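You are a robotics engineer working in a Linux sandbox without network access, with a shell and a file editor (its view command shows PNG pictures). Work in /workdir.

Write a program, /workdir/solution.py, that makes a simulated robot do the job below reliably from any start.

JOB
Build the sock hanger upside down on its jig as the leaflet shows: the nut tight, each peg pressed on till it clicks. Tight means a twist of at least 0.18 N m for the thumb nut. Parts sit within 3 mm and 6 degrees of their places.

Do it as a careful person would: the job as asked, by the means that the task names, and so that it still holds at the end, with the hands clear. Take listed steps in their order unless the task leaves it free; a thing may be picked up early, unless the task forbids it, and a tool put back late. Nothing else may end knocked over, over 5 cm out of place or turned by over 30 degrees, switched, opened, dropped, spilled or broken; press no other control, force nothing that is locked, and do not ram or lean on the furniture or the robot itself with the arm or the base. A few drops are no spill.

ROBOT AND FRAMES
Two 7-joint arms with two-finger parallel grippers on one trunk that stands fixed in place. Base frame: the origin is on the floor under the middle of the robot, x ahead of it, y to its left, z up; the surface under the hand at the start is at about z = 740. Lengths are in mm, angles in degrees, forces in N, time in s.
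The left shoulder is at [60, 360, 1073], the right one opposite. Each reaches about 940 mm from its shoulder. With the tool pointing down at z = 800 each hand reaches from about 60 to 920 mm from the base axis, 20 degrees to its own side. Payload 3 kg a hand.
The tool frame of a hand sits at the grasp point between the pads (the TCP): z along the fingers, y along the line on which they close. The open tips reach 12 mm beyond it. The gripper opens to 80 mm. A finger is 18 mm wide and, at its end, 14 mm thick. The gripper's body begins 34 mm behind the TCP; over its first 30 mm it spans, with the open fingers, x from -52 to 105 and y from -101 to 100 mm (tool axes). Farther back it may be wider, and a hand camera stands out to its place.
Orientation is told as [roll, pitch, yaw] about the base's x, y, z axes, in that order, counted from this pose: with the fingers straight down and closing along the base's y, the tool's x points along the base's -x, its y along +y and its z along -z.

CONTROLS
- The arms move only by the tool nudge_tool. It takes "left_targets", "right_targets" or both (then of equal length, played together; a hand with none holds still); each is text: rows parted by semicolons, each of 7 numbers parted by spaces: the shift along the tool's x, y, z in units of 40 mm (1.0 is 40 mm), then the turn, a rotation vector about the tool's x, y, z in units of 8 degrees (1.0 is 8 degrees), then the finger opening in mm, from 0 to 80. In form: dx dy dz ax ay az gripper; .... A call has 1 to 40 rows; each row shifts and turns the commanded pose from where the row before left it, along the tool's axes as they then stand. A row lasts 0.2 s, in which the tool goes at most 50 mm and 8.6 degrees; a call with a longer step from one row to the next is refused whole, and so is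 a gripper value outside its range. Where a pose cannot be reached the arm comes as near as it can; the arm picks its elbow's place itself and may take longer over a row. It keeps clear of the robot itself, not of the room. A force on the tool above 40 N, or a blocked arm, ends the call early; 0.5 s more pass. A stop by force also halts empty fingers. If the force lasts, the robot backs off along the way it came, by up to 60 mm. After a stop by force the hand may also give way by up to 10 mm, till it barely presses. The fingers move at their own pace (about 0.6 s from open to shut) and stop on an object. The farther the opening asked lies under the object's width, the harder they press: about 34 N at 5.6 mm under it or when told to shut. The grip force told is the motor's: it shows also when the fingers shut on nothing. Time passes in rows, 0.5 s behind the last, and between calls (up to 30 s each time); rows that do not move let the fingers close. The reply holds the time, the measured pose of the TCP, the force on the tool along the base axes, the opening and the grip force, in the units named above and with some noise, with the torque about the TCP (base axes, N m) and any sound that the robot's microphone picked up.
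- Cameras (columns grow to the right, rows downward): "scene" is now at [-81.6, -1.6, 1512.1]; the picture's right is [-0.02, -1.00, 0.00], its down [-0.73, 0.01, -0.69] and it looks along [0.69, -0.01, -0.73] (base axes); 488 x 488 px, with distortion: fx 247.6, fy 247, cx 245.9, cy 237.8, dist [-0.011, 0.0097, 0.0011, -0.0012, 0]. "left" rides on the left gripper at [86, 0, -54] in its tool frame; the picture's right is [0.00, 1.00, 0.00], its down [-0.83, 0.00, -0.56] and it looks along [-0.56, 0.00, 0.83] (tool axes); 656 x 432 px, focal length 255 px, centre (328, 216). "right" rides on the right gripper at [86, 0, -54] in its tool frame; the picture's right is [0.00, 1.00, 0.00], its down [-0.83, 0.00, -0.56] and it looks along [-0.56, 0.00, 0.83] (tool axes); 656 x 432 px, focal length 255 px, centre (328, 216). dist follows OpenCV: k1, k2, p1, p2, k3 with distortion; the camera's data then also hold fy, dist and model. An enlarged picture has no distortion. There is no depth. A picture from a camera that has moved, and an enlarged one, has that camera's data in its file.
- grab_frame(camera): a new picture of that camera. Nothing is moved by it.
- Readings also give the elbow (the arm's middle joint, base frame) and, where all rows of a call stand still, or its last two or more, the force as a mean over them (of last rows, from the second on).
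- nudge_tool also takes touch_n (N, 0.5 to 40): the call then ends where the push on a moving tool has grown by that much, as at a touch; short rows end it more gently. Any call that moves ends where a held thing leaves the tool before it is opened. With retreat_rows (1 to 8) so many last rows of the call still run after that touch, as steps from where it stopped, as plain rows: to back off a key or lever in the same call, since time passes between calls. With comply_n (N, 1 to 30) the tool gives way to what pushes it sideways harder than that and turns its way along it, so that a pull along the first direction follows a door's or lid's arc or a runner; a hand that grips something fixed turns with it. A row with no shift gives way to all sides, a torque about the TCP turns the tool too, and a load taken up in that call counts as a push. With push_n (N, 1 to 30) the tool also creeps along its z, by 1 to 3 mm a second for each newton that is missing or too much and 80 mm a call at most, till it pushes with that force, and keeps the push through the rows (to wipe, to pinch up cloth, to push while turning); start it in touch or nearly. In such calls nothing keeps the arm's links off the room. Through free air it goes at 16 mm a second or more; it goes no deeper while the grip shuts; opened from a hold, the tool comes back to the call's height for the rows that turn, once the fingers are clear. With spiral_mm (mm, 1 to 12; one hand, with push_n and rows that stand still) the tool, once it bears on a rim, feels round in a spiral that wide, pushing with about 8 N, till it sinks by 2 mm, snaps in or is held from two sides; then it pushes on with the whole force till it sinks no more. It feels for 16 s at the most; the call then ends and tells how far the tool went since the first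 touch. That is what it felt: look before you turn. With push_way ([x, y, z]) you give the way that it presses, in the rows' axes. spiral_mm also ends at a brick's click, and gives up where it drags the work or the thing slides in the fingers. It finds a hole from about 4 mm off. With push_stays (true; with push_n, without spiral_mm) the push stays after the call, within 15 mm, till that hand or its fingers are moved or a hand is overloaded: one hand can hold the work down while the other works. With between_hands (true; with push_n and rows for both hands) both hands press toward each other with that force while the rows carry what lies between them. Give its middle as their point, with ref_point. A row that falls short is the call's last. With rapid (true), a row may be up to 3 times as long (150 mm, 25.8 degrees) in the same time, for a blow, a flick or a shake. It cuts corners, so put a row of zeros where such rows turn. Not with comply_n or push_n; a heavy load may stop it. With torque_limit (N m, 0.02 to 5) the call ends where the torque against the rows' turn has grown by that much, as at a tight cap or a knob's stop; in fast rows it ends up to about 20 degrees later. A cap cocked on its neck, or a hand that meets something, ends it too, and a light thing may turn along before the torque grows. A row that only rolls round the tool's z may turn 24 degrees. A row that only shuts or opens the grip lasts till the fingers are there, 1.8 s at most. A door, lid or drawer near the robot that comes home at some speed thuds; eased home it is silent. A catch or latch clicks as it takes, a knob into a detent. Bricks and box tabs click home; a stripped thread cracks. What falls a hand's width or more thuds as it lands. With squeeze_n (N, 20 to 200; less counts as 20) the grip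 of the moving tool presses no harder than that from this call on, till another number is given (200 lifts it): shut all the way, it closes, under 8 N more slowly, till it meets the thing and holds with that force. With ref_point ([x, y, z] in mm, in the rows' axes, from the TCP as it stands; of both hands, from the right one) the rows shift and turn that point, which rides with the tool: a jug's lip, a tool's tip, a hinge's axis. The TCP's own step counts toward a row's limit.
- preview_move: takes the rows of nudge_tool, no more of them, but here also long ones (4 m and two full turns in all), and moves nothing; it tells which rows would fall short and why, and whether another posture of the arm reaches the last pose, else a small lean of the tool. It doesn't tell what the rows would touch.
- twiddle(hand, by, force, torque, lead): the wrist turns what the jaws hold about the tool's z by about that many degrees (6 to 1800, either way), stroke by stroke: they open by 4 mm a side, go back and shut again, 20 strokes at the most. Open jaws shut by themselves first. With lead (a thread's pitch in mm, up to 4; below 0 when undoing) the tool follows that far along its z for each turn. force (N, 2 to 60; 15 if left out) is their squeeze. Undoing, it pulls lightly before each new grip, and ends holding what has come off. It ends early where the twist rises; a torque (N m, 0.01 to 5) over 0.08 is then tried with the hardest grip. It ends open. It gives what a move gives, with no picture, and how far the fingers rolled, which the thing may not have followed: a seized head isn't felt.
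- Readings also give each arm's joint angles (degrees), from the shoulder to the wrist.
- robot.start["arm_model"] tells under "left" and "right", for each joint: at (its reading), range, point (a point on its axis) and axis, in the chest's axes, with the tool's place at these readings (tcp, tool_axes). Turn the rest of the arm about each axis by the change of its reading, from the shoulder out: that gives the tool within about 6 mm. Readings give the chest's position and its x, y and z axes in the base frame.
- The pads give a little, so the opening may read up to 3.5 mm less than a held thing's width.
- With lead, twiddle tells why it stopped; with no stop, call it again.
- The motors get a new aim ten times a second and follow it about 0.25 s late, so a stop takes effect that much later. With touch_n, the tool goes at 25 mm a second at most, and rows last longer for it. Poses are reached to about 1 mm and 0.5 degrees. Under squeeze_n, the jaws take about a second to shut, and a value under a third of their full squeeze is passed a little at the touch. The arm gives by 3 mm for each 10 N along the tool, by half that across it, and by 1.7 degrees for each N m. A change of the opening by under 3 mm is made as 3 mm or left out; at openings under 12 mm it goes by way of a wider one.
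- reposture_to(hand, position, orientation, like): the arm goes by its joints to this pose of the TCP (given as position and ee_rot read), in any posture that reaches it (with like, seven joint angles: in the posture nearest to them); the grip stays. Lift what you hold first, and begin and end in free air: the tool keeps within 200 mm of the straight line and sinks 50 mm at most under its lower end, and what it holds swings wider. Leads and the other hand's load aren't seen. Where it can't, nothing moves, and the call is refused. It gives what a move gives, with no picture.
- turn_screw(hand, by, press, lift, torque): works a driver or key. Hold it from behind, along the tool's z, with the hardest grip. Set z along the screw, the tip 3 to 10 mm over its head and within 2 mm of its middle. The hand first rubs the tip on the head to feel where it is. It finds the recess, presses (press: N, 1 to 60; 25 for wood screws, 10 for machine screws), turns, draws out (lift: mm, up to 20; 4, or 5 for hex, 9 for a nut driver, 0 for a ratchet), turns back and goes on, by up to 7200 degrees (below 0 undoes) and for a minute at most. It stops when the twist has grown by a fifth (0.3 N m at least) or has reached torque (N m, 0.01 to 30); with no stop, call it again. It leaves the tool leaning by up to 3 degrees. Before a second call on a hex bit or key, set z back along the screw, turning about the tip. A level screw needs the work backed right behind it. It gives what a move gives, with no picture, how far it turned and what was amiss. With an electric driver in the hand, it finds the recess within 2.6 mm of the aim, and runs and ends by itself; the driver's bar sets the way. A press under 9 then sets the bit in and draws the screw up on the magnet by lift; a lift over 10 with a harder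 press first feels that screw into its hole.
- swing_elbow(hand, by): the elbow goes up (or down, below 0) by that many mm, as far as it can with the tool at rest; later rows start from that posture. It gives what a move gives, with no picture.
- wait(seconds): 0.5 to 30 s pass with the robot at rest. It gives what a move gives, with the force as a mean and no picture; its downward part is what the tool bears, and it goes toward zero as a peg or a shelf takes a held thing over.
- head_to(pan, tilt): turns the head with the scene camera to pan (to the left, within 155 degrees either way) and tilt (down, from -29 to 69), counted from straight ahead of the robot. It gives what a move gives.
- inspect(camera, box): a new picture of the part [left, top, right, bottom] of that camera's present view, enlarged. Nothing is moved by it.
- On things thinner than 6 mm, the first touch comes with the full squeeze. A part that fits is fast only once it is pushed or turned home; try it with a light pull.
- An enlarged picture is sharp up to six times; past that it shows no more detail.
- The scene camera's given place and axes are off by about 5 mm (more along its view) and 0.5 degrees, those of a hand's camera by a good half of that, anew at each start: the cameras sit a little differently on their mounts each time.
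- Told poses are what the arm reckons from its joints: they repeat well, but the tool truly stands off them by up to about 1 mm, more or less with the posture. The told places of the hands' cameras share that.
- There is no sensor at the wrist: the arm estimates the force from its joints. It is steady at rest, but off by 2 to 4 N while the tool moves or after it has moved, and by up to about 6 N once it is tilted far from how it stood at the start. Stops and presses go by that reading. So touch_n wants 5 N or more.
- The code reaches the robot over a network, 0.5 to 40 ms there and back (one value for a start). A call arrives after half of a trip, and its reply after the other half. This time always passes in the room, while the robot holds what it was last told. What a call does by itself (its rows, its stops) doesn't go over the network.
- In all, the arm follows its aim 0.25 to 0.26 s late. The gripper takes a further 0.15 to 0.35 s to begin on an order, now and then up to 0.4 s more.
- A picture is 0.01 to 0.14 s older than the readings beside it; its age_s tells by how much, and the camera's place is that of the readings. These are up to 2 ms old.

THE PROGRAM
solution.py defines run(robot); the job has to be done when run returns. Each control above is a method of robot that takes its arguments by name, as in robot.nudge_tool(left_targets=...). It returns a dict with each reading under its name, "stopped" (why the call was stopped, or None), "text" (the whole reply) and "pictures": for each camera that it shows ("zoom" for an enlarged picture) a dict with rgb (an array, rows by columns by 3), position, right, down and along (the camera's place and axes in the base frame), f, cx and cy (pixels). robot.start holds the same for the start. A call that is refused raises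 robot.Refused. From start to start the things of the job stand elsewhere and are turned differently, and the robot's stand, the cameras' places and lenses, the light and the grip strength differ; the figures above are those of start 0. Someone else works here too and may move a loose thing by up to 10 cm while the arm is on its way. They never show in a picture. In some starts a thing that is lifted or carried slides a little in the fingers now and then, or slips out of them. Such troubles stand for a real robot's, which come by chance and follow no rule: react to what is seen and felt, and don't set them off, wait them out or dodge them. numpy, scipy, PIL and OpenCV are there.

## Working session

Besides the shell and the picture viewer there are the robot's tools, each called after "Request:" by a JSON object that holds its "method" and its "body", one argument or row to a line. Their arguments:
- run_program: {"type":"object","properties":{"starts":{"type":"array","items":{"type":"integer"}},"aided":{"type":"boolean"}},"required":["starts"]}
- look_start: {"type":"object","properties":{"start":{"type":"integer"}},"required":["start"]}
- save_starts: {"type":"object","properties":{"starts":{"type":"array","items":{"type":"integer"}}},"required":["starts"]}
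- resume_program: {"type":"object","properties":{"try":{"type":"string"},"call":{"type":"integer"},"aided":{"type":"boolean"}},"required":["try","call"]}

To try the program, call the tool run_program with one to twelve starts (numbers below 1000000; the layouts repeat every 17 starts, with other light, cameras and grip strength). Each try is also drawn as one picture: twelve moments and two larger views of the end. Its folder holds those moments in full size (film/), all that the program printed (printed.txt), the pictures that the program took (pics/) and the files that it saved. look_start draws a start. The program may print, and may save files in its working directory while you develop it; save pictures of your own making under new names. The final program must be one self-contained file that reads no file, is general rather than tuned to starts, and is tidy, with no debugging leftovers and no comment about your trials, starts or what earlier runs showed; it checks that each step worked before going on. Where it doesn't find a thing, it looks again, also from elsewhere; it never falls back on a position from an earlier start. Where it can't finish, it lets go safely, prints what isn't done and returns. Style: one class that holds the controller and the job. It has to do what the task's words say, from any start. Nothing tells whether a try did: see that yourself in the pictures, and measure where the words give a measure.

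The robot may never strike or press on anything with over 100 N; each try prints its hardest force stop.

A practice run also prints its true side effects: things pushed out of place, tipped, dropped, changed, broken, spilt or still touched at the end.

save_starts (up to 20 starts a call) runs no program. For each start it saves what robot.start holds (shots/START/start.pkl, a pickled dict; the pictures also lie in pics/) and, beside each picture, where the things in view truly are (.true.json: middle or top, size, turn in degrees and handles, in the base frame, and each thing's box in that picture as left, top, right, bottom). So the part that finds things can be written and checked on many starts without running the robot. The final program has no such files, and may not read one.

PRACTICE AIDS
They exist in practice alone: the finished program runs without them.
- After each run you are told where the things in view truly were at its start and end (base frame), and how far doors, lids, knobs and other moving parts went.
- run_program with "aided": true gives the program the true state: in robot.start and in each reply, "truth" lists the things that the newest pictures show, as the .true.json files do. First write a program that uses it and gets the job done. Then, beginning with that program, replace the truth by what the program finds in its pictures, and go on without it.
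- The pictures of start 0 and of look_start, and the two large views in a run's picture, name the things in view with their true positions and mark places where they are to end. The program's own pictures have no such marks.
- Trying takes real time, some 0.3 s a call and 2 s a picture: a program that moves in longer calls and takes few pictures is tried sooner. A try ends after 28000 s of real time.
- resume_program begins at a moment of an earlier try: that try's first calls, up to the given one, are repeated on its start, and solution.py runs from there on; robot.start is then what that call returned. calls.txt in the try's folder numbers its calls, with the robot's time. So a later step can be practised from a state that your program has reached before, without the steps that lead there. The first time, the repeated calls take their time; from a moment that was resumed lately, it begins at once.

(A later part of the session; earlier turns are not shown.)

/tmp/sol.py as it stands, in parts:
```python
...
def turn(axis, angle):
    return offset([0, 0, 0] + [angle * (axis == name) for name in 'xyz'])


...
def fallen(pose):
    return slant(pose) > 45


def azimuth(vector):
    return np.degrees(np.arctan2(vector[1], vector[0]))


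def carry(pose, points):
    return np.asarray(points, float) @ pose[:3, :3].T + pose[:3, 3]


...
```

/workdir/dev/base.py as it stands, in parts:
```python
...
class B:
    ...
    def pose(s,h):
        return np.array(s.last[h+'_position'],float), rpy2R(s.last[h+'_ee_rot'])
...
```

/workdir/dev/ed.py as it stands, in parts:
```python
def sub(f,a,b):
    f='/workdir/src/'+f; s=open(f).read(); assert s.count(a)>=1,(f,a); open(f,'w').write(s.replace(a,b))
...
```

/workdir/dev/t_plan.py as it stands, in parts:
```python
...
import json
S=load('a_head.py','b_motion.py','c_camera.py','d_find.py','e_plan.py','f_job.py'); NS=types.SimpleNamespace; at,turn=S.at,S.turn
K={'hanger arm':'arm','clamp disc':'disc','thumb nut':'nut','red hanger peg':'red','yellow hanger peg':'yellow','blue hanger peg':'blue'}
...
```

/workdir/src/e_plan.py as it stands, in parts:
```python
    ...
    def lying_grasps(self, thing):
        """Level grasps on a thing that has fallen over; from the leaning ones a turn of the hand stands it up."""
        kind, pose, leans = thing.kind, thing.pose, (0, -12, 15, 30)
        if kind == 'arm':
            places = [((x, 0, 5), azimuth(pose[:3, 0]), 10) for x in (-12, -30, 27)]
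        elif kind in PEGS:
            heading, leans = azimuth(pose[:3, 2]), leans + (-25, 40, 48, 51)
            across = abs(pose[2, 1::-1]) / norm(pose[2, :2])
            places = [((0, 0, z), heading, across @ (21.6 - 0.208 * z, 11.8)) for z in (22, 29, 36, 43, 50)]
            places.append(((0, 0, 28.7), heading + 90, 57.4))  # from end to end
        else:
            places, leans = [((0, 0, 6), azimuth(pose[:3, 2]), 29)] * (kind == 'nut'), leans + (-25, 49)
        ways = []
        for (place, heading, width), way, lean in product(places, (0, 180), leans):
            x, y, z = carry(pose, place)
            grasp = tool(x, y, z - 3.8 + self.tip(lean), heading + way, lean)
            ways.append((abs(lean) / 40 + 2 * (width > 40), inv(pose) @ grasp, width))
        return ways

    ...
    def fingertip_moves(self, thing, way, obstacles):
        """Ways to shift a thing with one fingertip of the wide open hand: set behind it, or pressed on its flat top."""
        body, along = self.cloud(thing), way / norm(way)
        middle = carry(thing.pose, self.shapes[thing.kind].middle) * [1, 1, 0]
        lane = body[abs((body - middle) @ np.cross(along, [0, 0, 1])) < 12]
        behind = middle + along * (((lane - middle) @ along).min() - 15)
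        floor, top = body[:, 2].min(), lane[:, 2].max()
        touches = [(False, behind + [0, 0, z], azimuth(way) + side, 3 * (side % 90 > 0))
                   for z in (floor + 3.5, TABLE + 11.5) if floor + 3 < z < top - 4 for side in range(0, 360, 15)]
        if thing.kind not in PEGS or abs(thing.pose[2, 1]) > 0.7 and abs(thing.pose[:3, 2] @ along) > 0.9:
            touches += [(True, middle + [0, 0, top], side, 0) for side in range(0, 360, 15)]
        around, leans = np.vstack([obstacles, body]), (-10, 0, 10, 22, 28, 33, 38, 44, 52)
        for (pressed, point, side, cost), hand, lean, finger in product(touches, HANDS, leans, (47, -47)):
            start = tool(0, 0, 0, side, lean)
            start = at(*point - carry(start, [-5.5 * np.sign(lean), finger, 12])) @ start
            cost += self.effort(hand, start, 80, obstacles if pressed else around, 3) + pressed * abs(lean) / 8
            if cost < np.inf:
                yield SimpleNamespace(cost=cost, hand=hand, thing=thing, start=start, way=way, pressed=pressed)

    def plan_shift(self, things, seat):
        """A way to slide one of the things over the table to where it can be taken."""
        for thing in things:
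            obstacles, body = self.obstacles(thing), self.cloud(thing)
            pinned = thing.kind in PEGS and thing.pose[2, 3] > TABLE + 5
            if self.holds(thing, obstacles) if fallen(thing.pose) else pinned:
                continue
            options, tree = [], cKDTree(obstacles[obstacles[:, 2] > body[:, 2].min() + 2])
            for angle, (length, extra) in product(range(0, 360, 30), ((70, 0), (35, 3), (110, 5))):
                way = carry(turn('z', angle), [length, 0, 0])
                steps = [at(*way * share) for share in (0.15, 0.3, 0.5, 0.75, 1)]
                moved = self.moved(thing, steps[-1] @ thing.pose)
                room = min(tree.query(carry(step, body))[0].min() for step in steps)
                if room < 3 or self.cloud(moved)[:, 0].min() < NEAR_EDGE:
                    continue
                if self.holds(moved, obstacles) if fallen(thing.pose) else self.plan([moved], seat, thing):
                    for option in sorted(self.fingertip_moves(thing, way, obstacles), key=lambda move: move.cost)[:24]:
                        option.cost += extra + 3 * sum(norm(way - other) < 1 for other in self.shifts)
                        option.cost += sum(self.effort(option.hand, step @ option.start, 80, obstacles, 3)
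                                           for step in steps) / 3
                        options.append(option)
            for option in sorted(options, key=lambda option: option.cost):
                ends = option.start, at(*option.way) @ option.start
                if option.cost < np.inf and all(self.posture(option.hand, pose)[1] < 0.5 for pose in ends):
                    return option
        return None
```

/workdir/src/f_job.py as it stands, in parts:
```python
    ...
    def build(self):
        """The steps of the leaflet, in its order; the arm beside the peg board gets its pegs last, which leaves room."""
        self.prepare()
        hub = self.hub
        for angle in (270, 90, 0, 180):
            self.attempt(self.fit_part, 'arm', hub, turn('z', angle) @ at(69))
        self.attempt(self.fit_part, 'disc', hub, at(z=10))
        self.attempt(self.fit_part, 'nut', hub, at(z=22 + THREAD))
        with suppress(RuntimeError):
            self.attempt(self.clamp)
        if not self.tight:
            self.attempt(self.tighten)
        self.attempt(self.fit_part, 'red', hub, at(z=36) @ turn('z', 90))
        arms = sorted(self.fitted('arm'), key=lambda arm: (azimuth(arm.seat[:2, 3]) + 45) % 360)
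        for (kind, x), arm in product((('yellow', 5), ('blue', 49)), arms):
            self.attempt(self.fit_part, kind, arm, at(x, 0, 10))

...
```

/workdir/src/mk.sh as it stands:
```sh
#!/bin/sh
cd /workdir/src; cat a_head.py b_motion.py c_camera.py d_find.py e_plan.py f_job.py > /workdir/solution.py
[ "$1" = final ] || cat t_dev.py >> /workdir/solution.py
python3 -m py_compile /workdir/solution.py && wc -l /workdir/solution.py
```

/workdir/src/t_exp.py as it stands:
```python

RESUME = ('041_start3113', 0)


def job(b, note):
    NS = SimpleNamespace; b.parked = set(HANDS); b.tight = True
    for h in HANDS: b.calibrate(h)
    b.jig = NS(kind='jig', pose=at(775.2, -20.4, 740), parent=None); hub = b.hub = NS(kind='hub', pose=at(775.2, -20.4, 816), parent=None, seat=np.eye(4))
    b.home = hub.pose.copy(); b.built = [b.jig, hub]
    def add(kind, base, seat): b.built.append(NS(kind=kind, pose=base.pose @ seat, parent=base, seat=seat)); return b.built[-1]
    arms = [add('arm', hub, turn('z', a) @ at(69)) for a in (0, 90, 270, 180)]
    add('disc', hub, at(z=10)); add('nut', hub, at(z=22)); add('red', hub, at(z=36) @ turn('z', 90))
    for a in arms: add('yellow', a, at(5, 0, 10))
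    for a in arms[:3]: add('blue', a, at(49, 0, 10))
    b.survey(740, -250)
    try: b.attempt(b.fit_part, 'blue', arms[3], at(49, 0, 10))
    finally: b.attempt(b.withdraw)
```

```bash
cd /workdir/src; cat c_camera.py d_find.py
```

```text
    # ---- pictures and edge fitting

    @staticmethod
    def camera_pose(picture):
        pose = at(*picture['position'])
        pose[:3, :3] = Rotation.from_matrix(np.c_[picture['right'], picture['down'], picture['along']]).as_matrix()
        return pose

    def view(self, hand, picture=None, pose=None):
        """A hand camera's view from a tool pose: that of a picture, or just its geometry."""
        pose = self.tcp(hand) if pose is None else pose
        data = picture or self.lens[hand]
        return SimpleNamespace(
            pose=pose @ self.mount[hand], f=data['f'], centre=np.array([data['cx'], data['cy']]) - 0.5,
            size=np.array(data['rgb'].shape[1::-1]), fingers=[(self.fingers(self.state[hand + '_grip_width']), pose)],
            image=picture and cv2.GaussianBlur(picture['rgb'].astype(np.float32), (0, 0), 0.7))

    @staticmethod
    def fingers(width):
        """The two fingers, a little enlarged, as things that hide what lies behind them."""
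        pad = block(-9.8, 9.8, -0.5, 15.5, -6.5, 12.5)
        shank = np.vstack([block(-10, 10, 4, 16, -7, -6), block(-15, 15, 18, 42, -46, -45)])
        return shape([(solid + [0, width / 2, 0]) * [1, side, 1]
                      for solid in (pad, shank) for side in (1, -1)], pitch=99)

    def photo(self, hand, points=None, least=0.22):
        """A new view of the hand's camera, enlarged on the points if there are any."""
        if points is None:
            return self.view(hand, self.robot.grab_frame(camera=hand)['pictures'][hand])
        whole = self.view(hand)
        pixels = self.project(whole, points).clip(0, whole.size)
        half = whole.size / 2 * np.clip(((np.ptp(pixels, axis=0) + 36) / whole.size).max(), least, 1)
        middle = np.clip((pixels.min(0) + pixels.max(0)) / 2, half, whole.size - half)
        box = [int(value) for value in (*(middle - half), *(middle + half))]
        return self.view(hand, self.robot.inspect(camera=hand, box=box)['pictures']['zoom'])

    def calibrate(self, hand):
        """Correct where the camera sits on the hand from the edges of the wide open pads."""
        gap, lines = self.state[hand + '_grip_width'] / 2, []
        for side in (1, -1):
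            lines += [((8.8, side * (gap + 9.6), -4.5), (8.8, side * (gap + 9.6), 6), (1, 0, 0)),
                      ((8.8, side * (gap + 2.5), 9.55), (8.8, side * (gap + 8), 9.55), (1, 0, 0)),
                      ((-8.8, side * (gap + 3), -5.7), (-8.8, side * (gap + 8.5), -5.7), (0, 0, -1))]
        to_camera = inv(self.mount[hand])
        pads = shape(lines=[(*carry(to_camera, ends), to_camera[:3, :3] @ normal)
                            for *ends, normal in lines], pitch=0.3)
        views = [self.photo(hand, carry(self.tcp(hand), [[0, side * (gap + 4), 3]])) for side in (1, -1)]
        error = np.eye(4)
        for search, brighter in ((7, 40), (1, 255)):
            dimmed = [SimpleNamespace(**{**vars(view), 'pose': np.eye(4), 'fingers': [], 'image': np.minimum(
                view.image, np.percentile(view.image, 6, axis=(0, 1)).astype(np.float32) + brighter)})
                for view in views]
            error, share = self.fit(dimmed, pads, error, (2, 2, 2, 0.2, 0.2, 0.2), search)
        if share > 0.85:
            self.mount[hand] = self.mount[hand] @ inv(error)
        return share > 0.85

    @staticmethod
    def project(view, points):
        points = carry(inv(view.pose), points)
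        return view.centre + view.f * points[..., :2] / np.maximum(points[..., 2:], 1)

    @staticmethod
    def ground(view, pixels, height):
        """Where the rays through these pixels meet a level plane."""
        flat = (np.asarray(pixels, float) - view.centre) / view.f
        rays = np.concatenate([flat, np.ones_like(flat[..., :1])], -1) @ view.pose[:3, :3].T
        return view.pose[:3, 3] + rays * (height - view.pose[2, 3]) / np.minimum(rays[..., 2:], -1e-3)

    @staticmethod
    def behind(points, eye, form):
        """Which points the solids of a shape hide from the eye, all in the shape's frame."""
        distance = norm(eye - points, axis=1)
        rays, hidden = (eye - points) / distance[:, None], np.zeros(len(points), bool)
        for planes in form.planes:
            rate = rays @ planes[:, :3].T
            crossing = -(points @ planes[:, :3].T + planes[:, 3] + 0.02) / np.where(abs(rate) < 1e-9, 1e-9, rate)
            enter = np.where(rate < 0, crossing, 0.05).max(1).clip(0.05)
            hidden |= enter < np.minimum(np.where(rate >= 0, crossing, np.inf).min(1), distance)
        return hidden

    def visible(self, view, form, pose, screens=()):
        """The edge samples of a shape that the view should show; screens are (shape, pose) of other things."""
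        edges = form.edges
        sight = carry(inv(pose), view.pose[:3, 3]) - edges[:, :3]
        one, other = (sight * edges[:, 6:9]).sum(1) > 0, (sight * edges[:, 9:12]).sum(1) > 0
        pixels = self.project(view, carry(pose, edges[:, :3]))
        framed = ((pixels > 4) & (pixels < view.size - 5)).all(1)
        edges = edges[framed & np.where(edges[:, 12] > 0, one | other, one != other)]
        for screen, place in [(form, pose), *view.fingers, *screens]:
            points = carry(inv(place) @ pose, edges[:, :3])
            edges = edges[~self.behind(points, carry(inv(place), view.pose[:3, 3]), screen)]
        return edges

    def across(self, view, edges, pose):
        """The pixels of edge samples and the directions across the edges there."""
        pixels = self.project(view, carry(pose, edges[:, :3]))
        along = self.project(view, carry(pose, edges[:, :3] + 0.1 * edges[:, 3:6])) - pixels
        return pixels, along[:, ::-1] * [1, -1] / (norm(along, axis=1, keepdims=True) + 1e-9)

    @staticmethod
    def sample(image, pixels):
        pixels = pixels.astype(np.float32)
        return cv2.remap(image, pixels[..., 0], pixels[..., 1], cv2.INTER_LINEAR, borderMode=cv2.BORDER_REPLICATE)

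    def best_shift(self, view, pixels, normals, reach):
        """Move all samples together onto the picture's edges; rare directions count as much as common ones."""
        step = max(1.0, reach / 20)
        image = cv2.GaussianBlur(view.image, (0, 0), 0.7 * step)
        line = np.arange(-int(reach / step), int(reach / step) + 1) * step
        shifts = np.stack(np.meshgrid(line, line), -1).reshape(-1, 2)
        few = slice(None, None, max(1, len(pixels) // 300))
        slope = sum(self.sample(cv2.Sobel(image, cv2.CV_32F, 1 - axis, axis) * step / 8, pixels[few, None] + shifts)
                    * normals[few, axis, None, None] for axis in (0, 1))
        rarity = 1 / ((normals[few] @ normals[few].T) ** 8).sum(1)
        score = rarity @ np.sqrt(norm(slope, axis=2).clip(0, 40)) * (1 - 0.15 * (shifts ** 2).sum(1) / reach ** 2)
        return pixels + shifts[score.argmax()], np.ones(len(pixels))

    def nearest_edges(self, view, pixels, normals, reach):
        """Move each sample onto the strongest edge near it; also give the trust in that edge."""
        line = np.arange(-reach - 2, reach + 2.01, 0.5)
        grid = pixels[:, None] + normals[:, None] * line[:, None]
        profile = sum(self.sample(view.image, grid + aside * normals[:, None, ::-1] * [1, -1])
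                      for aside in (-1.5, 0, 1.5)) / 3
        slope = 2 * norm(gaussian_filter1d(profile, 1.2, axis=1, order=1), axis=2)
        peaks = (slope[:, 1:-1] > slope[:, :-2]) & (slope[:, 1:-1] >= slope[:, 2:])
        score = peaks * np.sqrt(slope[:, 1:-1]) * np.exp(-(line[1:-1] / reach) ** 2)
        best = score.argmax(1) + 1
        before, peak, after = (slope[np.arange(len(pixels)), best + k] for k in (-1, 0, 1))
        distance = line[best] + (0.25 * (before - after) / np.minimum(before - 2 * peak + after, -1e-6)).clip(-0.5, 0.5)
        return pixels + normals * distance[:, None], np.clip((peak - 2) / 4, 0, 1) * (score.max(1) > 0)

    def fit(self, views, form, pose, leeway, search, screens=(), pivot=None):
        """Fit a shape's edges to pictures, starting up to `search` mm off.

        The leeway tells how freely the shape may shift and turn along its own axes, or those of
        the pivot. Returned are the pose and the share of the visible edge samples that were found.
        """
        leeway, step = np.array(leeway, float) + 1e-4, np.zeros(6)
        pivot = pose if pivot is None else pivot
        arm = inv(pivot) @ pose
        for stage, distance in enumerate((search, 2.0, search, 2.0, 1.2, 0.7, 0.5, 0.4)):
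            now, matches, coarse = pivot @ offset(step) @ arm, [], stage in (0, 2)
            for view in views:
                edges = self.visible(view, form, now, screens)
                if len(edges) >= 10:
                    scale = view.f / np.median(carry(inv(view.pose) @ now, edges[:, :3])[:, 2])
                    reach = max(2.0, min(distance, search) * scale)
                    pixels, normals = self.across(view, edges, now)
                    found, trust = (self.best_shift if coarse else self.nearest_edges)(view, pixels, normals, reach)
                    tolerance = np.full(len(edges), 50.0 if coarse else max(0.6, reach / 3))
                    weight = trust * 12 / len(edges) / max(0.3, 0.15 * scale) ** 2 / (9 if coarse else 1)
                    matches.append((view, carry(arm, edges[:, :3]), found, normals, trust, tolerance, weight))
            if not matches:
                return pose, 0.0
            trust, tolerance, weight = (np.concatenate([match[k] for match in matches]) for k in (4, 5, 6))

            def misses(trial):
                return np.concatenate([((self.project(seen, carry(pivot @ offset(trial), points)) - goal) * way).sum(1)
                                       for seen, points, goal, way, *_ in matches])

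            for _ in range(4):
                miss = misses(step)
                slopes = np.array([(misses(step + tiny) - miss) / 0.01 for tiny in np.eye(6) * 0.01]).T
                weights = weight / (1 + (miss / tolerance) ** 2)
                step = step - np.linalg.solve(slopes.T @ (slopes * weights[:, None]) + np.diag(leeway ** -2),
                                              slopes.T @ (weights * miss) + step / leeway ** 2)
        return pivot @ offset(step) @ arm, np.mean(trust * (abs(miss) < 2 * tolerance))

    # ---- finding things

    def silhouette(self, view, things, grow=0, corner=(0, 0), size=None):
        """The pixels that these (shape, pose) pairs cover, in the picture or in a window of it."""
        canvas = np.zeros((view.size if size is None else size)[::-1], np.uint8)
        for form, pose in things:
            for solid in form.solids:
                pixels = (self.project(view, carry(pose, solid)) - corner).clip(-3000, 3000)
                cv2.fillConvexPoly(canvas, cv2.convexHull(np.int32(pixels.round())), 1)
        return cv2.dilate(canvas, np.ones((2 * grow + 1,) * 2, np.uint8)) > 0

    def placed(self, things):
        return [(self.shapes[thing.kind], thing.pose) for thing in things]

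    @staticmethod
    def colour_masks(view):
        """The pixels of each colour, with the grey table as the measure of the light."""
        pixels = view.image[::4, ::4].reshape(-1, 3)
        saturation = np.ptp(pixels, axis=1) / (pixels.max(1) + 1)
        grey = np.median(pixels[saturation <= min(0.25, np.median(saturation))], axis=0)
        hue, sat, value = cv2.split(cv2.cvtColor(view.image / grey, cv2.COLOR_RGB2HSV))
        around = cv2.medianBlur(np.uint8(value[::4, ::4].clip(0, 2.5) * 100), 35)
        level = value * 100 / np.maximum(cv2.resize(around, value.shape[::-1]), 1)
        lit = value > 0.25
        return {
            'teal': (hue > 150) & (hue < 200) & (sat > 0.35) & lit,
            'blue': (hue > 205) & (hue < 255) & (sat > 0.36) & lit,
            'red': ((hue < 14) | (hue > 340)) & (sat > 0.5) & lit,
            'yellow': (hue > 37) & (hue < 68) & (sat > 0.8 - 0.02 * (hue - 37).clip(0, 12)) & lit,
            'tinted': (hue > 33) & (hue < 68) & (sat > 0.68) | (hue > 205) & (hue < 290) & (sat > 0.18),
            'wood': (hue > 18) & (hue < 48) & (sat > 0.24) & (sat < 0.75),
            'white': (level > 1.17) & (sat < 0.2),
            'black': (level < 0.55) & (value < 0.5) & (sat < 0.35),
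        }

    def supports(self, view, pixel):
        """The heights of the tops that a thing seen at this pixel may lie on."""
        heights = [TABLE]
        for thing in self.loose + self.built:
            if thing.kind in ('board', 'jig'):
                top = TABLE + self.shapes[thing.kind].box[1, 2]
                x, y, _ = abs(carry(inv(thing.pose), self.ground(view, pixel, top + 15)))
                if thing.kind == 'board' and x < 82 and y < 44:
                    heights = [top]
                elif thing.kind == 'jig' and max(x, y) < 130 and min(x, y) < 40:
                    heights.append(top + 8)
        return heights

    def lay_over(self, view, kind, weights, pixel, rest, period, height):
        """The pose, lying in a given way near a pixel, whose silhouette gathers the most weight."""
        form = self.shapes[kind]
        middle = carry(rest, form.middle)
        spot = self.ground(view, pixel, height + middle[2])
        span = norm(form.edges[:, :3] - form.middle, axis=1).max()
        half = int(1.4 * span * view.f / (view.pose[2, 3] - spot[2])) + 4
        corner = np.int32(pixel) - half
        window = cv2.getRectSubPix(weights, (3 * half, 3 * half), tuple(corner + half - 0.5))
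        best = (-np.inf, None)
        for yaw in np.arange(0, period, np.clip(250 / span, 4, 12)):
            pose = at(*spot) @ turn('z', yaw) @ at(*-middle) @ rest
            stamp = self.silhouette(view, [(form, pose)], corner=corner, size=(2 * half, 2 * half))
            _, score, _, place = cv2.minMaxLoc(cv2.matchTemplate(window, np.float32(stamp), cv2.TM_CCORR))
            if score > best[0]:
                best = score, at(*self.ground(view, pixel + place - half / 2, spot[2]) - spot) @ pose
        return best

    def explain(self, wide, views, kind, blob, weights, level=True):
        """How well a thing of this kind, lying level or propped up, explains a blob, and in which pose."""
        form, pixel = self.shapes[kind], np.argwhere(blob).mean(0)[::-1]
        heights = [TABLE] if COLOURS[kind] == 'wood' else self.supports(wide, pixel)
        guesses = [self.lay_over(wide, kind, weights, pixel, *rest, height)
                   for rest in (resting_poses(kind) if level else propped_poses(form)) for height in heights]
        guesses.sort(key=lambda guess: -guess[0])
        best = (0.0, None)
        for guess in [pose for score, pose in guesses[:16] if score >= 0.6 * guesses[0][0]]:
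            middle = carry(guess, form.middle)
            if kind in PEGS and not fallen(guess):
                yaws = range(0, 180, 20) if level else (0,)
            else:
                yaws = (0, 180) if kind in ('arm', *PEGS) else (0,)
            for yaw in yaws:
                pose = at(*middle) @ turn('z', yaw) @ at(*-middle) @ guess
                pose, share = self.fit_lying(views, kind, pose, self.placed(self.built), level)
                cover = self.silhouette(wide, [(form, pose)])
                near = blob & self.silhouette(wide, [(form, pose)], grow=12)
                overlap = (cover & blob).sum() / max(1, (cover & (weights != 0) | near).sum())
                quality = share * np.sqrt(overlap) * (0.85 if not level else 0.93 if fallen(pose) else 1)
                if quality > best[0] and (cover & blob).sum() > (0.25 if kind in PEGS else 0.4) * cover.sum():
                    best = quality, pose
        return best

    def fit_lying(self, views, kind, pose, screens, level=True):
        """Fit a loose thing; a level one keeps its height and tilt."""
        form, leeway = self.shapes[kind], (4, 4, 0, 0, 0, 10) if level else (4, 4, 4, 12, 12, 12)
        return self.fit(views, form, pose, leeway, 5, screens, at(*carry(pose, form.middle)))

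    def close_up(self, hand, wide, blob, close_ups, aside=False):
        """An enlarged view of a blob, straight or from a little to one side; one taken already is used again."""
        rim = cv2.dilate(np.uint8(blob), np.ones((11, 11), np.uint8))
        points = self.ground(wide, np.argwhere(rim)[:, ::-1], TABLE)
        for view in close_ups[aside]:
            pixels = self.project(view, points)
            if (pixels > 0).all() and (pixels < view.size).all():
                return view
        here = self.tcp(hand)
        if aside:
            way = np.copysign(70, carry(inv(here), points.mean(0))[1])
            self.move(hand, self.within_reach(hand, here @ at(y=way)), rest=2)
        close_ups[aside].append(self.photo(hand, np.vstack([points, points + [0, 0, 40 * aside]]), least=0.3))
        if aside:
            self.move(hand, here, rest=2)
        return close_ups[aside][-1]

    @staticmethod
    def below(view, point, slope):
        return norm((point - view.pose[:3, 3])[:2]) < slope * (view.pose[2, 3] - TABLE)

    def detect(self, hand, wide, kind, masks, close_ups):
        """The things of a kind that the view shows from above, apart from those known already."""
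        colour, form = COLOURS[kind], self.shapes[kind]
        hidden = self.silhouette(wide, wide.fingers + self.placed(self.built), grow=3)
        known = self.placed(thing for thing in self.built + self.loose if thing.kind == kind)
        own = masks[colour] & ~self.silhouette(wide, known, grow=4)
        if colour in ('white', 'black', 'wood'):
            own &= ~hidden
        hidden |= np.any([masks[other] for other in ('teal', 'tinted', *PEGS)], axis=0)
        weights = np.float32(np.where(own, 1, np.where(hidden, 0, -1)))
        weights[[0, -1]] = weights[:, [0, -1]] = 0
        own = cv2.morphologyEx(np.uint8(own), cv2.MORPH_OPEN, np.ones((3, 3), np.uint8))
        bridge = np.ones((13 if colour == 'wood' else 3,) * 2, np.uint8)
        count, labels = cv2.connectedComponents(cv2.dilate(own, bridge))
        found = []
        for label in range(1, count):
            blob = (labels == label) & (own > 0)
            while blob.any() and not (blob[[1, -2]].any() or blob[:, [1, -2]].any()):
                spot = self.ground(wide, np.argwhere(blob).mean(0)[::-1], TABLE)
                size = blob.sum() / max(1, self.silhouette(wide, [(form, at(*spot))]).sum())
                reach = min(norm((spot - self.shoulder(side))[:2]) for side in HANDS)
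                least, most = (0.2, 8) if kind in PEGS else (0.35, 3)
                if not (self.below(wide, spot, 0.75) and reach < 960 and least < size < most):
                    break
                views = [wide if colour == 'wood' else self.close_up(hand, wide, blob, close_ups)]
                quality, pose = self.explain(wide, views, kind, blob, weights)
                if quality < 0.65 and kind in PEGS and size > 0.4:
                    views.append(self.close_up(hand, wide, blob, close_ups, aside=True))
                    quality, pose = max((self.explain(wide, views, kind, blob, weights, level)
                                         for level in (True, False)), key=lambda answer: answer[0])
                if quality < 0.4:
                    break
                found.append(SimpleNamespace(kind=kind, pose=pose, quality=quality))
                cover = self.silhouette(wide, [(form, pose)], grow=4)
                blob, weights[cover] = blob & ~cover, 0
        return sorted(found, key=lambda thing: -thing.quality)

    def look_from_above(self, x, y):
        """Bring a hand's camera over a point, with the hand that is at work if it reaches there."""
        poses = {hand: at(x, y, TABLE + 215) @ turn('z', self.bearing(hand, (x, y))) @ tool(-47, 0, 0, 0, 30)
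                 for hand in HANDS}
        hand = max(HANDS, key=lambda side: self.stretch(side, poses[side])[0] + 90 * (side not in self.parked))
        self.travel(hand, self.within_reach(hand, poses[hand]), 80)
        return hand, self.photo(hand)

    def survey(self, x, y):
        """Look down at a point and note anew the loose things that lie round it."""
        hand, wide = self.look_from_above(x, y)
        masks, close_ups = self.colour_masks(wide), ([], [])
        covered, earlier = self.silhouette(wide, wide.fingers, grow=12), []
        for thing in self.loose:
            middle = carry(thing.pose, self.shapes[thing.kind].middle)
            column, row = np.int32(self.project(wide, middle).clip(0, wide.size - 1))
            if self.below(wide, middle, 0.6) and not covered[row, column]:
                earlier.append(thing)
                self.forget(thing)
        for kind in ('board', 'arm', 'disc', 'nut', *PEGS):
            wanted = self.count(kind) - sum(thing.kind == kind for thing in self.built)
            found = self.detect(hand, wide, kind, masks, close_ups) if wanted else []
            unexplained = masks[COLOURS[kind]] & ~self.silhouette(wide, self.placed(found), grow=3)
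            found += [thing for thing in earlier if thing.kind == kind
                      and unexplained[self.silhouette(wide, self.placed([thing]))].mean() > 0.4]
            older = [thing for thing in self.loose if thing.kind == kind]
            for thing in (found + older)[wanted:]:
                self.forget(thing)
            self.loose += found[:wanted]

    def forget(self, thing):
        self.loose = [other for other in self.loose if other is not thing]

    @staticmethod
    def count(kind):
        return 4 if kind in ('arm', 'yellow', 'blue') else 1

    def stations(self):
        """Points that the cameras look down on to cover the table within the arms' reach."""
        return [(x, y * side) for x, y in ((740, 220), (640, 60), (860, 120), (640, 400), (860, 400), (700, 580))
                for side in (1, -1)]

    def search(self, kind):
        """Look over the table till every loose thing of a kind is known."""
        points = sorted(self.stations(), key=lambda point: (point[1] > 0) == (kind in PEGS))
        board_seen = False
        while points and sum(thing.kind == kind for thing in self.loose + self.built) < self.count(kind):
            boards = [thing for thing in self.loose if thing.kind == 'board']
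            if kind in PEGS and boards and not board_seen:
                points.insert(0, boards[0].pose[:2, 3])
                board_seen = True
            self.survey(*points.pop(0))
        things = [thing for thing in self.loose if thing.kind == kind]
        if not things:
            raise RuntimeError('no %s was found' % self.title(kind))
        return things

    def find_jig(self):
        """Find the jig and the hub on it; the hub's frame has its y axis along the jig's slot."""
        for x, y in [(720, -10)] + self.stations():
            hand, wide = self.look_from_above(x, y)
            for jig in self.detect(hand, wide, 'jig', self.colour_masks(wide), None):
                jig.pose = max((jig.pose @ turn('z', angle) for angle in (0, 90, 180, 270)),
                               key=lambda pose: pose[0, 0])
                hub = SimpleNamespace(kind='hub', pose=jig.pose @ at(z=76), parent=None, seat=np.eye(4))
                close = self.photo(hand, self.cloud(hub))
                hub.pose, share = self.fit([close], self.shapes['hub'], hub.pose, (3, 3, 0, 0, 0, 2), 4)
                if share > 0.4:
                    jig.parent = None
                    self.jig, self.hub, self.built = jig, hub, [jig, hub]
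                    self.home = at(*(hub.pose - jig.pose)[:3, 3]) @ jig.pose
                    return
        raise RuntimeError('the jig with its hub was not found')
```

```bash
cd /workdir/src; cat t_dev.py; cat ../dev/t_far.py; cat ../dev/ed.py; awk 'length>120{print FILENAME": "FNR}' *.py; ls ../runs | tail -20
```

```text
class Recorder:
    def __init__(s, robot):
        s.r = robot; s.start = robot.start; s.Refused = robot.Refused; s.log = []; s.fits = {}
    def __getattr__(s, name):
        def call(**kw):
            try: r = getattr(s.r, name)(**kw)
            except s.Refused as e:
                s.log.append((name, kw, str(e))); raise
            lite = dict(r); lite['pictures'] = {k: {a: b for a, b in p.items() if a != 'rgb'} for k, p in r.get('pictures', {}).items()}
            s.log.append((name, kw, lite))
            return r
        return call


def instrument(b, rec, out):
    import time
    def note(*a): out.append('[%d] ' % len(rec.log) + ' '.join(str(x) for x in a))
    def fmt(M): return '%s%s' % (M[:3, 3].round(1).tolist(), spin(M).round(1).tolist())
    def wrap(name, after):
        f = getattr(b, name)
        def g(*a, **k):
            try: r = f(*a, **k)
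            except RuntimeError as e:
                if name in ('move', 'pick', 'install', 'fit_part'): note('!!', name, e)
                raise
            after(r, *a, **k); return r
        setattr(b, name, g)
    def mv(r, hand, *poses, **k):
        S = b.state
        note('  move', hand[0], S['t'], S[hand + '_position'], (b.tcp(hand) - poses[-1])[:3, 3].round(1).tolist() if poses else '', k.get('touch_n', ''), 'STOP' if S['stopped'] else '', 'F', S[hand + '_force'], 'w', S[hand + '_grip_width'], S.get('heard', ''), 'q', np.round(S[hand + '_joint angles']).astype(int).tolist())
    wrap('move', mv)
    last = {}
    def ft(r, views, form, pose, *a, **k):
        last['fit'] = '%s %.2f' % (fmt(inv(pose) @ r[0]), r[1])
        kind = next((n for n, f in b.shapes.items() if f is form), 'group')
        rec.fits.setdefault(len(rec.log), []).append((kind, pose, r[0], r[1]))
    wrap('fit', ft)
    wrap('measure', lambda r, *a, **k: note(' measure', last['fit']))
    ch = b.check_hold
    def check_hold():
        before = b.held.in_hand; n = len(rec.log) + 1; r = ch()
        note(' hold', fmt(inv(before) @ b.held.in_hand), '%.2f' % max(f[3] for f in rec.fits[n])); return r
    b.check_hold = check_hold
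    wrap('straighten', lambda r, t: note('CENTRE', t.kind, '', spin(t.seat)[2].round(), '.'))
    def turns(r):
        tr = [t['yaw'] + 90 for l in rec.log[-14:] if isinstance(l[2], dict) for t in l[2].get('truth', []) if t['name'] == 'hanger hub']
        note('ASIDE', 'yYXx', r.round(1), 'hub', (b.hub.pose - b.home)[1, 3].round(1), spin(inv(b.home) @ b.hub.pose)[2].round(1), 'true', tr[-1:])
    wrap('arm_turns', turns)
    wrap('pick', lambda r, p: note(' picked', last['fit']))
    wrap('calibrate', lambda r, h: note('cal', h, last['fit']))
    wrap('locate', lambda r, h, base, **k: note(' locate', base.kind, fmt(base.pose)))
    wrap('lower', lambda r, *a: note(' lower %.1f' % r))
    wrap('press', lambda r, h, g, e: note(' press', r, (b.tcp(h) - g)[:3, 3].round(1).tolist()))
    wrap('survey', lambda r, x, y: note('survey', round(x), round(y), ['%s %d %d %d y%d s%d q%.2f' % (t.kind, *t.pose[:3, 3], np.degrees(np.arctan2(t.pose[1, 0], t.pose[0, 0])), slant(t.pose), t.quality) for t in b.loose if norm(t.pose[:2, 3] - (x, y)) < 170]))
    def pl(p):
        if p: note('PLAN', p.thing.kind, p.hand, 'cost %.1f' % p.cost, p.thing.pose[:3, 3].round().tolist(), '->', p.goal[:3, 3].round().tolist(), 'grasp', p.grasp[:3, 3].round().tolist(), 'lean %.0f' % (180 - slant(p.thing.pose @ p.grasp)), 'open', p.opening)
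    pk = b.pick; b.pick = lambda p: (pl(p), pk(p))
    wrap('set_down', lambda r, p: note('SETDOWN', fmt(p)))
    wrap('plan_shift', lambda p, *a: p and note('DRAG', p.hand, p.pressed, 'lean %.0f' % (180 - slant(p.start)), fmt(p.start), p.way.round(), '%.1f' % p.cost))
    return note


def job(b, note): b.work()


RESUME = None
KEEP = ('opening', 'mount', 'parked', 'loose', 'built', 'jig', 'hub', 'held', 'pressing', 'home', 'tight', 'state')


def run(robot):
    import pickle, traceback
    rec = Recorder(robot); out = []; snaps = {}
    if RESUME:
        d = pickle.load(open('/workdir/runs/%s/log.pkl' % RESUME[0], 'rb')); rec.start = d['start']
    b = HangerBuilder(rec)
    if RESUME: vars(b).update(pickle.loads(d['snaps'][RESUME[1]])); b.state = robot.start
    note = instrument(b, rec, out); f = b.attempt
    def attempt(*a):
        snaps[len(rec.log)] = pickle.dumps({k: v for k, v in vars(b).items() if k in KEEP}); note('STEP', a[1] if len(a) > 1 else a[0].__name__)
        return f(*a)
    b.attempt = attempt; g = b.build
    def build():
        try: g()
        except Exception as e:
            if not isinstance(e, RuntimeError): print(traceback.format_exc()[-500:])
            raise
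    b.build = build
    try: job(b, note)
    except Exception: print(traceback.format_exc()[-500:])
    finally:
        pickle.dump(dict(start=rec.start, log=rec.log, fits=rec.fits, mount=b.mount, snaps=snaps), open('log.pkl', 'wb')); open('trace.txt', 'w').write('\n'.join(out) + '\n')
"""planning for a peg that lies far out: the two failures, then random ones"""
from t_plan import *
def scene(s,k,board=None):
    b=world(s); hub=b.hub
    for a in (0,90,180,270): b.built.append(NS(kind='arm',pose=hub.pose@turn('z',a)@at(69),parent=hub))
    b.built+= [NS(kind='disc',pose=hub.pose@at(z=10),parent=hub),NS(kind='nut',pose=hub.pose@at(z=22),parent=hub),NS(kind='red',pose=hub.pose@at(z=36),parent=hub)]
    pegs=[t for t in b.loose if t.kind in S.PEGS]; c=np.mean([t.pose[:2,3] for t in pegs],0)
    board=NS(kind='board',pose=at(*(board or c),740)@turn('z',S.azimuth(pegs[0].pose[:2,0])))
    order=sorted(pegs,key=lambda t:S.PEGS.index(t.kind)); b.loose=[board]+order[k+1:]; me=order[k]
    for i in range(k-1):
        arm=b.built[2+i%4]; b.built.append(NS(kind='yellow',pose=arm.pose@at((5,49)[i//4],0,10),parent=arm))
    return b,me,board,b.built[2+(k-1)%4].pose@at((5,49)[(k-1)//4],0,10)
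def lying(p,z,axis,edge):
    rest=S.resting_poses('red')[1+edge][0]
    return at(*p,z)@turn('z',axis-S.azimuth(rest[:2,2]))@rest@at(z=-28.7)
def solve(b,t,seat):
    b.loose.append(t); out=[]; t0=time.time()
    def pick(p): b.forget(p.thing); b.held=p.thing; out.append('%s%d>%d%s:%.0f'%(p.hand[0].upper(),round(180-S.slant(p.thing.pose@p.grasp)),round(180-S.slant(p.goal@p.grasp)),'E'*int(p.width>40),p.cost))
    def set_down(pl): t=b.held; b.held=None; t.pose=pl; b.loose.append(t); out.append('LAY' if S.fallen(pl) else 'STAND')
    def drag(p): p.thing.pose=at(*p.way)@p.thing.pose; out.append('%s%s%d/%.0f'%('DRAG' if p.pressed else 'RAKE',p.way[:2].round(),180-S.slant(p.start),p.cost))
    b.pick=pick; b.set_down=set_down; b.shift=drag; b.install=lambda *a:out.append('ok'); b.search=lambda k:[t]
    try: b.fit_part(t.kind,b.hub,S.inv(b.hub.pose)@seat)
    except RuntimeError as e: out.append('FAIL')
    return '%.0fs '%(time.time()-t0)+' '.join(out)
def case(seed,n):
    rng=np.random.default_rng([seed,n]); s=rng.integers(17); k=rng.integers(1,9); b,me,board,seat=scene(s,k)
    while True:
        p=me.pose[:2,3]+rng.random()**2*(seat[:2,3]-me.pose[:2,3])+rng.normal((15,0),50,2)
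        on=(abs(S.carry(S.inv(board.pose),[*p,0]))[:2]<(80,42)).all(); axis=rng.random()*360; edge=int(rng.random()<0.25)
        t=NS(kind=me.kind,pose=lying(p,750 if on else 740,axis,edge))
        O=np.vstack([b.cloud(o) for o in b.built+b.loose if not(on and o is board)])
        if p[0]>590 and S.cKDTree(O).query(b.cloud(t))[0].min()>2 and not b.behind(b.cloud(t)-b.jig.pose[:3,3],np.array([0,0,5000.]),b.shapes['jig']).any() and (on or not b.behind(S.carry(S.inv(board.pose),b.cloud(t)),np.array([0,0,5000.]),b.shapes['board']).any()): break
    return b,t,seat,'%d.%d s%d k%d %s ax%d%s%s'%(seed,n,s,k,p.round(),axis,' edge'*edge,' board'*int(on))
if __name__=='__main__':
    if sys.argv[1]=='two':
        for s,brd,p,axis,edge in ((2,(696,-275),(917,-170),-70,0),(5,(789,-322),(855,-244),88,1)):
            b,me,board,seat=scene(s,8,brd); t=NS(kind='blue',pose=lying(p,740,axis,edge))
            print(s,len(b.holds(t,b.obstacles(t))),'holds',solve(b,t,seat),flush=True)
    else:
        for n in (range(int(sys.argv[2])) if len(sys.argv)==3 else map(int,sys.argv[3:])):
            b,t,seat,name=case(int(sys.argv[1]),n); print(name,solve(b,t,seat),flush=True)
def sub(f,a,b):
    f='/workdir/src/'+f; s=open(f).read(); assert s.count(a)>=1,(f,a); open(f,'w').write(s.replace(a,b))
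def between(f,a,b,new):
    f='/workdir/src/'+f; s=open(f).read(); i=s.index(a); j=s.index(b,i) if b else len(s); open(f,'w').write(s[:i]+new+s[j:])
f_job.py: 423
t_collect.py: 12
t_dev.py: 11
t_dev.py: 32
t_dev.py: 48
t_dev.py: 49
t_dev.py: 56
t_dev.py: 58
t_dev.py: 61
t_dev.py: 81
t_dev.py: 93
t_exp.py: 8
t_exp.py: 10
038_start19
038_start21
038_start22
038_start30
038_start34
039_start21
040_start21
041_start10417
041_start2040
041_start20421
041_start3113
041_start31500
041_start4202
041_start42507
041_start5309
041_start6126
041_start7420
041_start8511
041_start9209
043_start3113
```

```bash
cd /workdir/dev; cat > /tmp/e1.py <<'EOF'
from ed import *
sub('f_job.py','"""The steps of the leaflet, in its order; the arm beside the peg board gets its pegs last, which leaves room."""','"""The steps of the leaflet, in its order; the arm beside the peg board gets its pegs last, to leave room."""')
sub('e_plan.py','leans + (-25, 40, 48, 51)','leans + (-25, 35, 40, 44, 48, 51)')
sub('e_plan.py','abs(thing.pose[:3, 2] @ along) > 0.9:','abs(thing.pose[:3, 2] @ along) > 0.98:')
sub('e_plan.py','''            for angle, (length, extra) in product(range(0, 360, 30), ((70, 0), (35, 3), (110, 5))):
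                way = carry(turn('z', angle), [length, 0, 0])
''','''            heading = azimuth(thing.pose[:3, 2]) if fallen(thing.pose) else 0
            for angle, (length, extra) in product(range(0, 360, 30), ((70, 0), (35, 3), (110, 5))):
                way = carry(turn('z', heading + angle), [length, 0, 0])
''')
EOF
python3 /tmp/e1.py; cd ../src; ./mk.sh; cd ../dev; cat t_plan.py | head -40; export OMP_NUM_THREADS=1; time python3 t_far.py two
```

```text
1480 /workdir/solution.py
from h import *
import json
S=load('a_head.py','b_motion.py','c_camera.py','d_find.py','e_plan.py','f_job.py'); NS=types.SimpleNamespace; at,turn=S.at,S.turn
K={'hanger arm':'arm','clamp disc':'disc','thumb nut':'nut','red hanger peg':'red','yellow hanger peg':'yellow','blue hanger peg':'blue'}
def world(s):
    b=builder(S,pickle.load(open(f'/workdir/shots/{s}/start.pkl','rb'))); th={}
    for f in glob.glob(f'/workdir/shots/{s}/pics/*.true.json'):
        d=json.load(open(f)); d=d if isinstance(d,list) else d['things']
        for t in d: th[t['name'],tuple(t['centre'])]=t
    b.loose=[NS(kind=K[t['name']],pose=at(*t['centre'][:2],750.3 if 'peg' in t['name'] else 740)@turn('z',t['yaw'])) for t in th.values() if t['name'] in K]
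    b.jig=NS(kind='jig',pose=at(775.2,-20.4,740),parent=None); b.hub=NS(kind='hub',pose=at(775.2,-20.4,815.5),parent=None); b.built=[b.jig,b.hub]
    return b
if __name__=='__main__':
  for s in sys.argv[1:]:
    b=world(s); out=[]; t0=time.time()
    def pick(p):
        b.forget(p.thing); b.held=p.thing; out.append('%s%s%d/%.0f:%.0f'%(p.thing.kind[0],p.hand[0].upper(),round(180-S.slant(p.grasp)),p.grasp[0 if p.thing.kind=='arm' else 2,3],p.cost))
    def install(base,seat): t=b.held; b.held=None; t.pose=base.pose@seat; t.parent=base; t.seat=seat; b.built.append(t)
    def set_down(pl): t=b.held; b.held=None; t.pose=pl; b.loose.append(t); out.append('RELAY')
    b.pick=pick; b.install=install; b.set_down=set_down; b.park=lambda *h:None; b.calibrate=lambda h:True; b.prepare=lambda:None; b.search=lambda k:[t for t in b.loose if t.kind==k]
    def drag(p): p.thing.pose=at(*p.way)@p.thing.pose; out.append('%s%s%d/%.0f'%('DRAG' if p.pressed else 'RAKE',p.way[:2].round(),180-S.slant(p.start),p.cost))
    b.shift=drag; b.tight=True
    b.clamp=lambda:setattr(b.built[-1],'pose',b.hub.pose@at(z=22)); b.attempt=lambda f,*a:f(*a)
    try: b.build()
    except RuntimeError as e: out.append(str(e))
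    print(s,'%.0fs'%(time.time()-t0),*out,flush=True)
2 0 holds 5s DRAG[ -0. -70.]28/7 R30>30E:6 LAY R25>65:2 STAND R0>0:1 ok
5 10 holds 3s R15>15E:4 LAY R25>65:3 STAND R6>0:1 okTraceback (most recent call last):
  File "/tmp/e1.py", line 1, in <module>
    from ed import *
ModuleNotFoundError: No module named 'ed'

real	0m8.861s
user	0m8.608s
sys	0m0.209s
```

```bash
cd /workdir/dev; PYTHONPATH=. python3 /tmp/e1.py; cd ../src; ./mk.sh; cd ../dev; export OMP_NUM_THREADS=1; time python3 t_far.py two
```

```text
1481 /workdir/solution.py
2 2 holds 10s R35>35E:11 LAY R25>65:2 STAND R0>0:1 ok
5 10 holds 3s R15>15E:4 LAY R25>65:3 STAND R6>0:1 ok
real	0m14.242s
user	0m14.009s
sys	0m0.203s
```

```bash
cd /workdir/src; ./mk.sh; cat t_exp.py >> ../solution.py; grep -n "^RESUME" ../solution.py
```

```text
1481 /workdir/solution.py
1456:RESUME = None
1483:RESUME = ('041_start3113', 0)
```

Request:
{"method": "resume_program", "body": {
  "try": "041_start3113",
  "call": 544,
  "aided": true
}}

```text
start 3113: the program ran to its end; ended at 1097 s after 80 calls; force stops 0; side effects: none; picture: runs/044_start3113/film.png
truly, at the start (base frame, mm): hanger arm middle [629.0, 241.0, 749.0], turned -95.0 degrees; hanger arm middle [688.0, 176.0, 749.0], turned -75.0 degrees; hanger arm middle [740.0, 248.0, 749.0], turned -85.0 degrees; hanger arm middle [828.0, 224.0, 749.0], turned -91.0 degrees; clamp disc middle [818.0, 332.0, 746.0], turned -99.0 degrees; yellow hanger peg middle [650.0, -230.0, 779.0], turned -65.0 degrees; blue hanger peg middle [716.0, -265.0, 779.0], turned -65.0 degrees; yellow hanger peg middle [689.0, -311.0, 779.0], turned -65.0 degrees; blue hanger peg middle [690.0, -211.0, 779.0], turned -65.0 degrees; yellow hanger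 peg middle [742.0, -319.0, 779.0], turned -65.0 degrees; blue hanger peg middle [663.0, -257.0, 779.0], turned -65.0 degrees; yellow hanger peg middle [703.0, -238.0, 779.0], turned -65.0 degrees; blue hanger peg middle [702.0, -338.0, 779.0], turned -65.0 degrees; thumb nut middle [841.0, 118.0, 746.0], turned -110.0 degrees; red hanger peg middle [676.0, -284.0, 779.0], turned -65.0 degrees; peg board middle [696.0, -274.0, 749.0], turned -65.0 degrees
truly, at the end (base frame, mm): hanger arm middle [775.0, -90.0, 825.0], turned -90.0 degrees; hanger arm middle [706.0, -20.0, 825.0], turned 180.0 degrees; hanger arm middle [844.0, -21.0, 825.0], turned 0.0 degrees; hanger arm middle [776.0, 48.0, 825.0], turned 90.0 degrees; clamp disc middle [775.0, -21.0, 832.0], turned -128.0 degrees; yellow hanger peg middle [776.0, 53.0, 855.0], turned 89.0 degrees; blue hanger peg middle [892.0, -21.0, 855.0], turned -180.0 degrees; yellow hanger peg middle [849.0, -21.0, 855.0], turned -179.0 degrees; blue hanger peg middle [775.0, -139.0, 855.0], turned 90.0 degrees; yellow hanger peg middle [775.0, -95.0, 855.0], turned 91.0 degrees; blue hanger peg middle [776.0, 97.0, 855.0], turned -90.0 degrees; yellow hanger peg middle [701.0, -20.0, 855.0], turned 0.0 degrees; blue hanger peg middle [917.0, -170.0, 746.0], turned 20.0 degrees; thumb nut middle [775.0, -21.0, 844.0], turned -62.0 degrees; red hanger peg middle [775.0, -21.0, 881.0], turned -90.0 degrees; peg board middle [696.0, -275.0, 749.0], turned -65.0 degrees
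Trouble: no way was found to take the blue peg
Trouble: no way was found to take the blue peg
Trouble: no way was found to take the blue peg
Trouble: no way was found to take the blue peg
Trouble: no way was found to take the blue peg
Trouble: no way was found to take the blue peg
Trouble: no way was found to take the blue peg
Trouble: no way was found to take the blue peg
Traceback (most recent call last):
  File "solution.py", line 1478, in run
    try: job(b, note)
         ~~~^^^^^^^^^
  File "solution.py", line 1497, in job
    try: b.attempt(b.fit_part, 'blue', arms[3], at(49, 0, 10))
         ~~~~~~~~~^^^^^^^^^^^^^^^^^^^^^^^^^^^^^^^^^^^^^^^^^^^^
  File "solution.py", line 1470, in attempt
    return f(*a)
  File "solution.py", line 1242, in attempt
    raise RuntimeError(reason)
RuntimeError: no way was found to take the blue peg
```

```bash
cd /workdir/src; sed -i 's/041_start3113/041_start5309/' t_exp.py; ./mk.sh; cat t_exp.py >> ../solution.py; grep -n "^RESUME" ../solution.py; grep -v " move " ../runs/044_start3113/trace.txt | head -8 | cut -c1-220
```

```text
1481 /workdir/solution.py
1456:RESUME = None
1483:RESUME = ('041_start5309', 0)
[2] cal left [0.0, -0.1, -0.2][-0.0, -0.0, 0.0] 1.00
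[4] cal right [0.0, -0.1, -0.1][0.0, -0.0, 0.0] 1.00
[8] survey 740 -250 ['board 696 -275 739 y114 s0 q0.99']
[8] STEP blue
[11] survey 694 -258 ['board 696 -275 740 y114 s0 q0.99']
[14] survey 696 -275 ['board 696 -275 740 y114 s0 q0.99']
[18] survey 740 -220 ['board 695 -275 739 y114 s0 q0.98']
[21] survey 694 -229 ['board 696 -275 740 y114 s0 q0.98']
```

Request:
{"method": "resume_program", "body": {
  "try": "041_start5309",
  "call": 596,
  "aided": true
}}

```text
start 5309: the program ran to its end; ended at 1180 s after 77 calls; force stops 0; side effects: none; picture: runs/045_start5309/film.png
truly, at the start (base frame, mm): hanger arm middle [645.0, 235.0, 749.0], turned -108.0 degrees; hanger arm middle [713.0, 285.0, 749.0], turned -92.0 degrees; hanger arm middle [764.0, 236.0, 749.0], turned -96.0 degrees; hanger arm middle [816.0, 168.0, 749.0], turned -89.0 degrees; clamp disc middle [886.0, 267.0, 746.0], turned -96.0 degrees; yellow hanger peg middle [770.0, -261.0, 779.0], turned -93.0 degrees; blue hanger peg middle [811.0, -324.0, 779.0], turned -93.0 degrees; yellow hanger peg middle [765.0, -351.0, 779.0], turned -93.0 degrees; blue hanger peg middle [814.0, -264.0, 779.0], turned -93.0 degrees; yellow hanger peg middle [807.0, -383.0, 779.0], turned -93.0 degrees; blue hanger peg middle [768.0, -291.0, 779.0], turned -93.0 degrees; yellow hanger peg middle [812.0, -294.0, 779.0], turned -93.0 degrees; blue hanger peg middle [763.0, -381.0, 779.0], turned -93.0 degrees; thumb nut middle [912.0, 130.0, 746.0], turned -112.0 degrees; red hanger peg middle [767.0, -321.0, 779.0], turned -93.0 degrees; peg board middle [789.0, -322.0, 749.0], turned -93.0 degrees
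truly, at the end (base frame, mm): hanger arm middle [774.0, -88.0, 825.0], turned -90.0 degrees; hanger arm middle [774.0, 50.0, 825.0], turned 91.0 degrees; hanger arm middle [843.0, -20.0, 825.0], turned 0.0 degrees; hanger arm middle [705.0, -19.0, 825.0], turned 179.0 degrees; clamp disc middle [774.0, -20.0, 832.0], turned -127.0 degrees; yellow hanger peg middle [774.0, 55.0, 855.0], turned 91.0 degrees; blue hanger peg middle [892.0, -20.0, 855.0], turned -179.0 degrees; yellow hanger peg middle [848.0, -20.0, 855.0], turned -180.0 degrees; blue hanger peg middle [775.0, -138.0, 855.0], turned -91.0 degrees; yellow hanger peg middle [774.0, -94.0, 855.0], turned -90.0 degrees; blue hanger peg middle [773.0, 99.0, 855.0], turned -89.0 degrees; yellow hanger peg middle [700.0, -19.0, 855.0], turned 179.0 degrees; blue hanger peg middle [656.0, -18.0, 855.0], turned -1.0 degrees; thumb nut middle [775.0, -20.0, 844.0], turned -167.0 degrees; red hanger peg middle [774.0, -20.0, 881.0], turned -89.0 degrees
Trouble: the blue peg slipped out of the fingers
```

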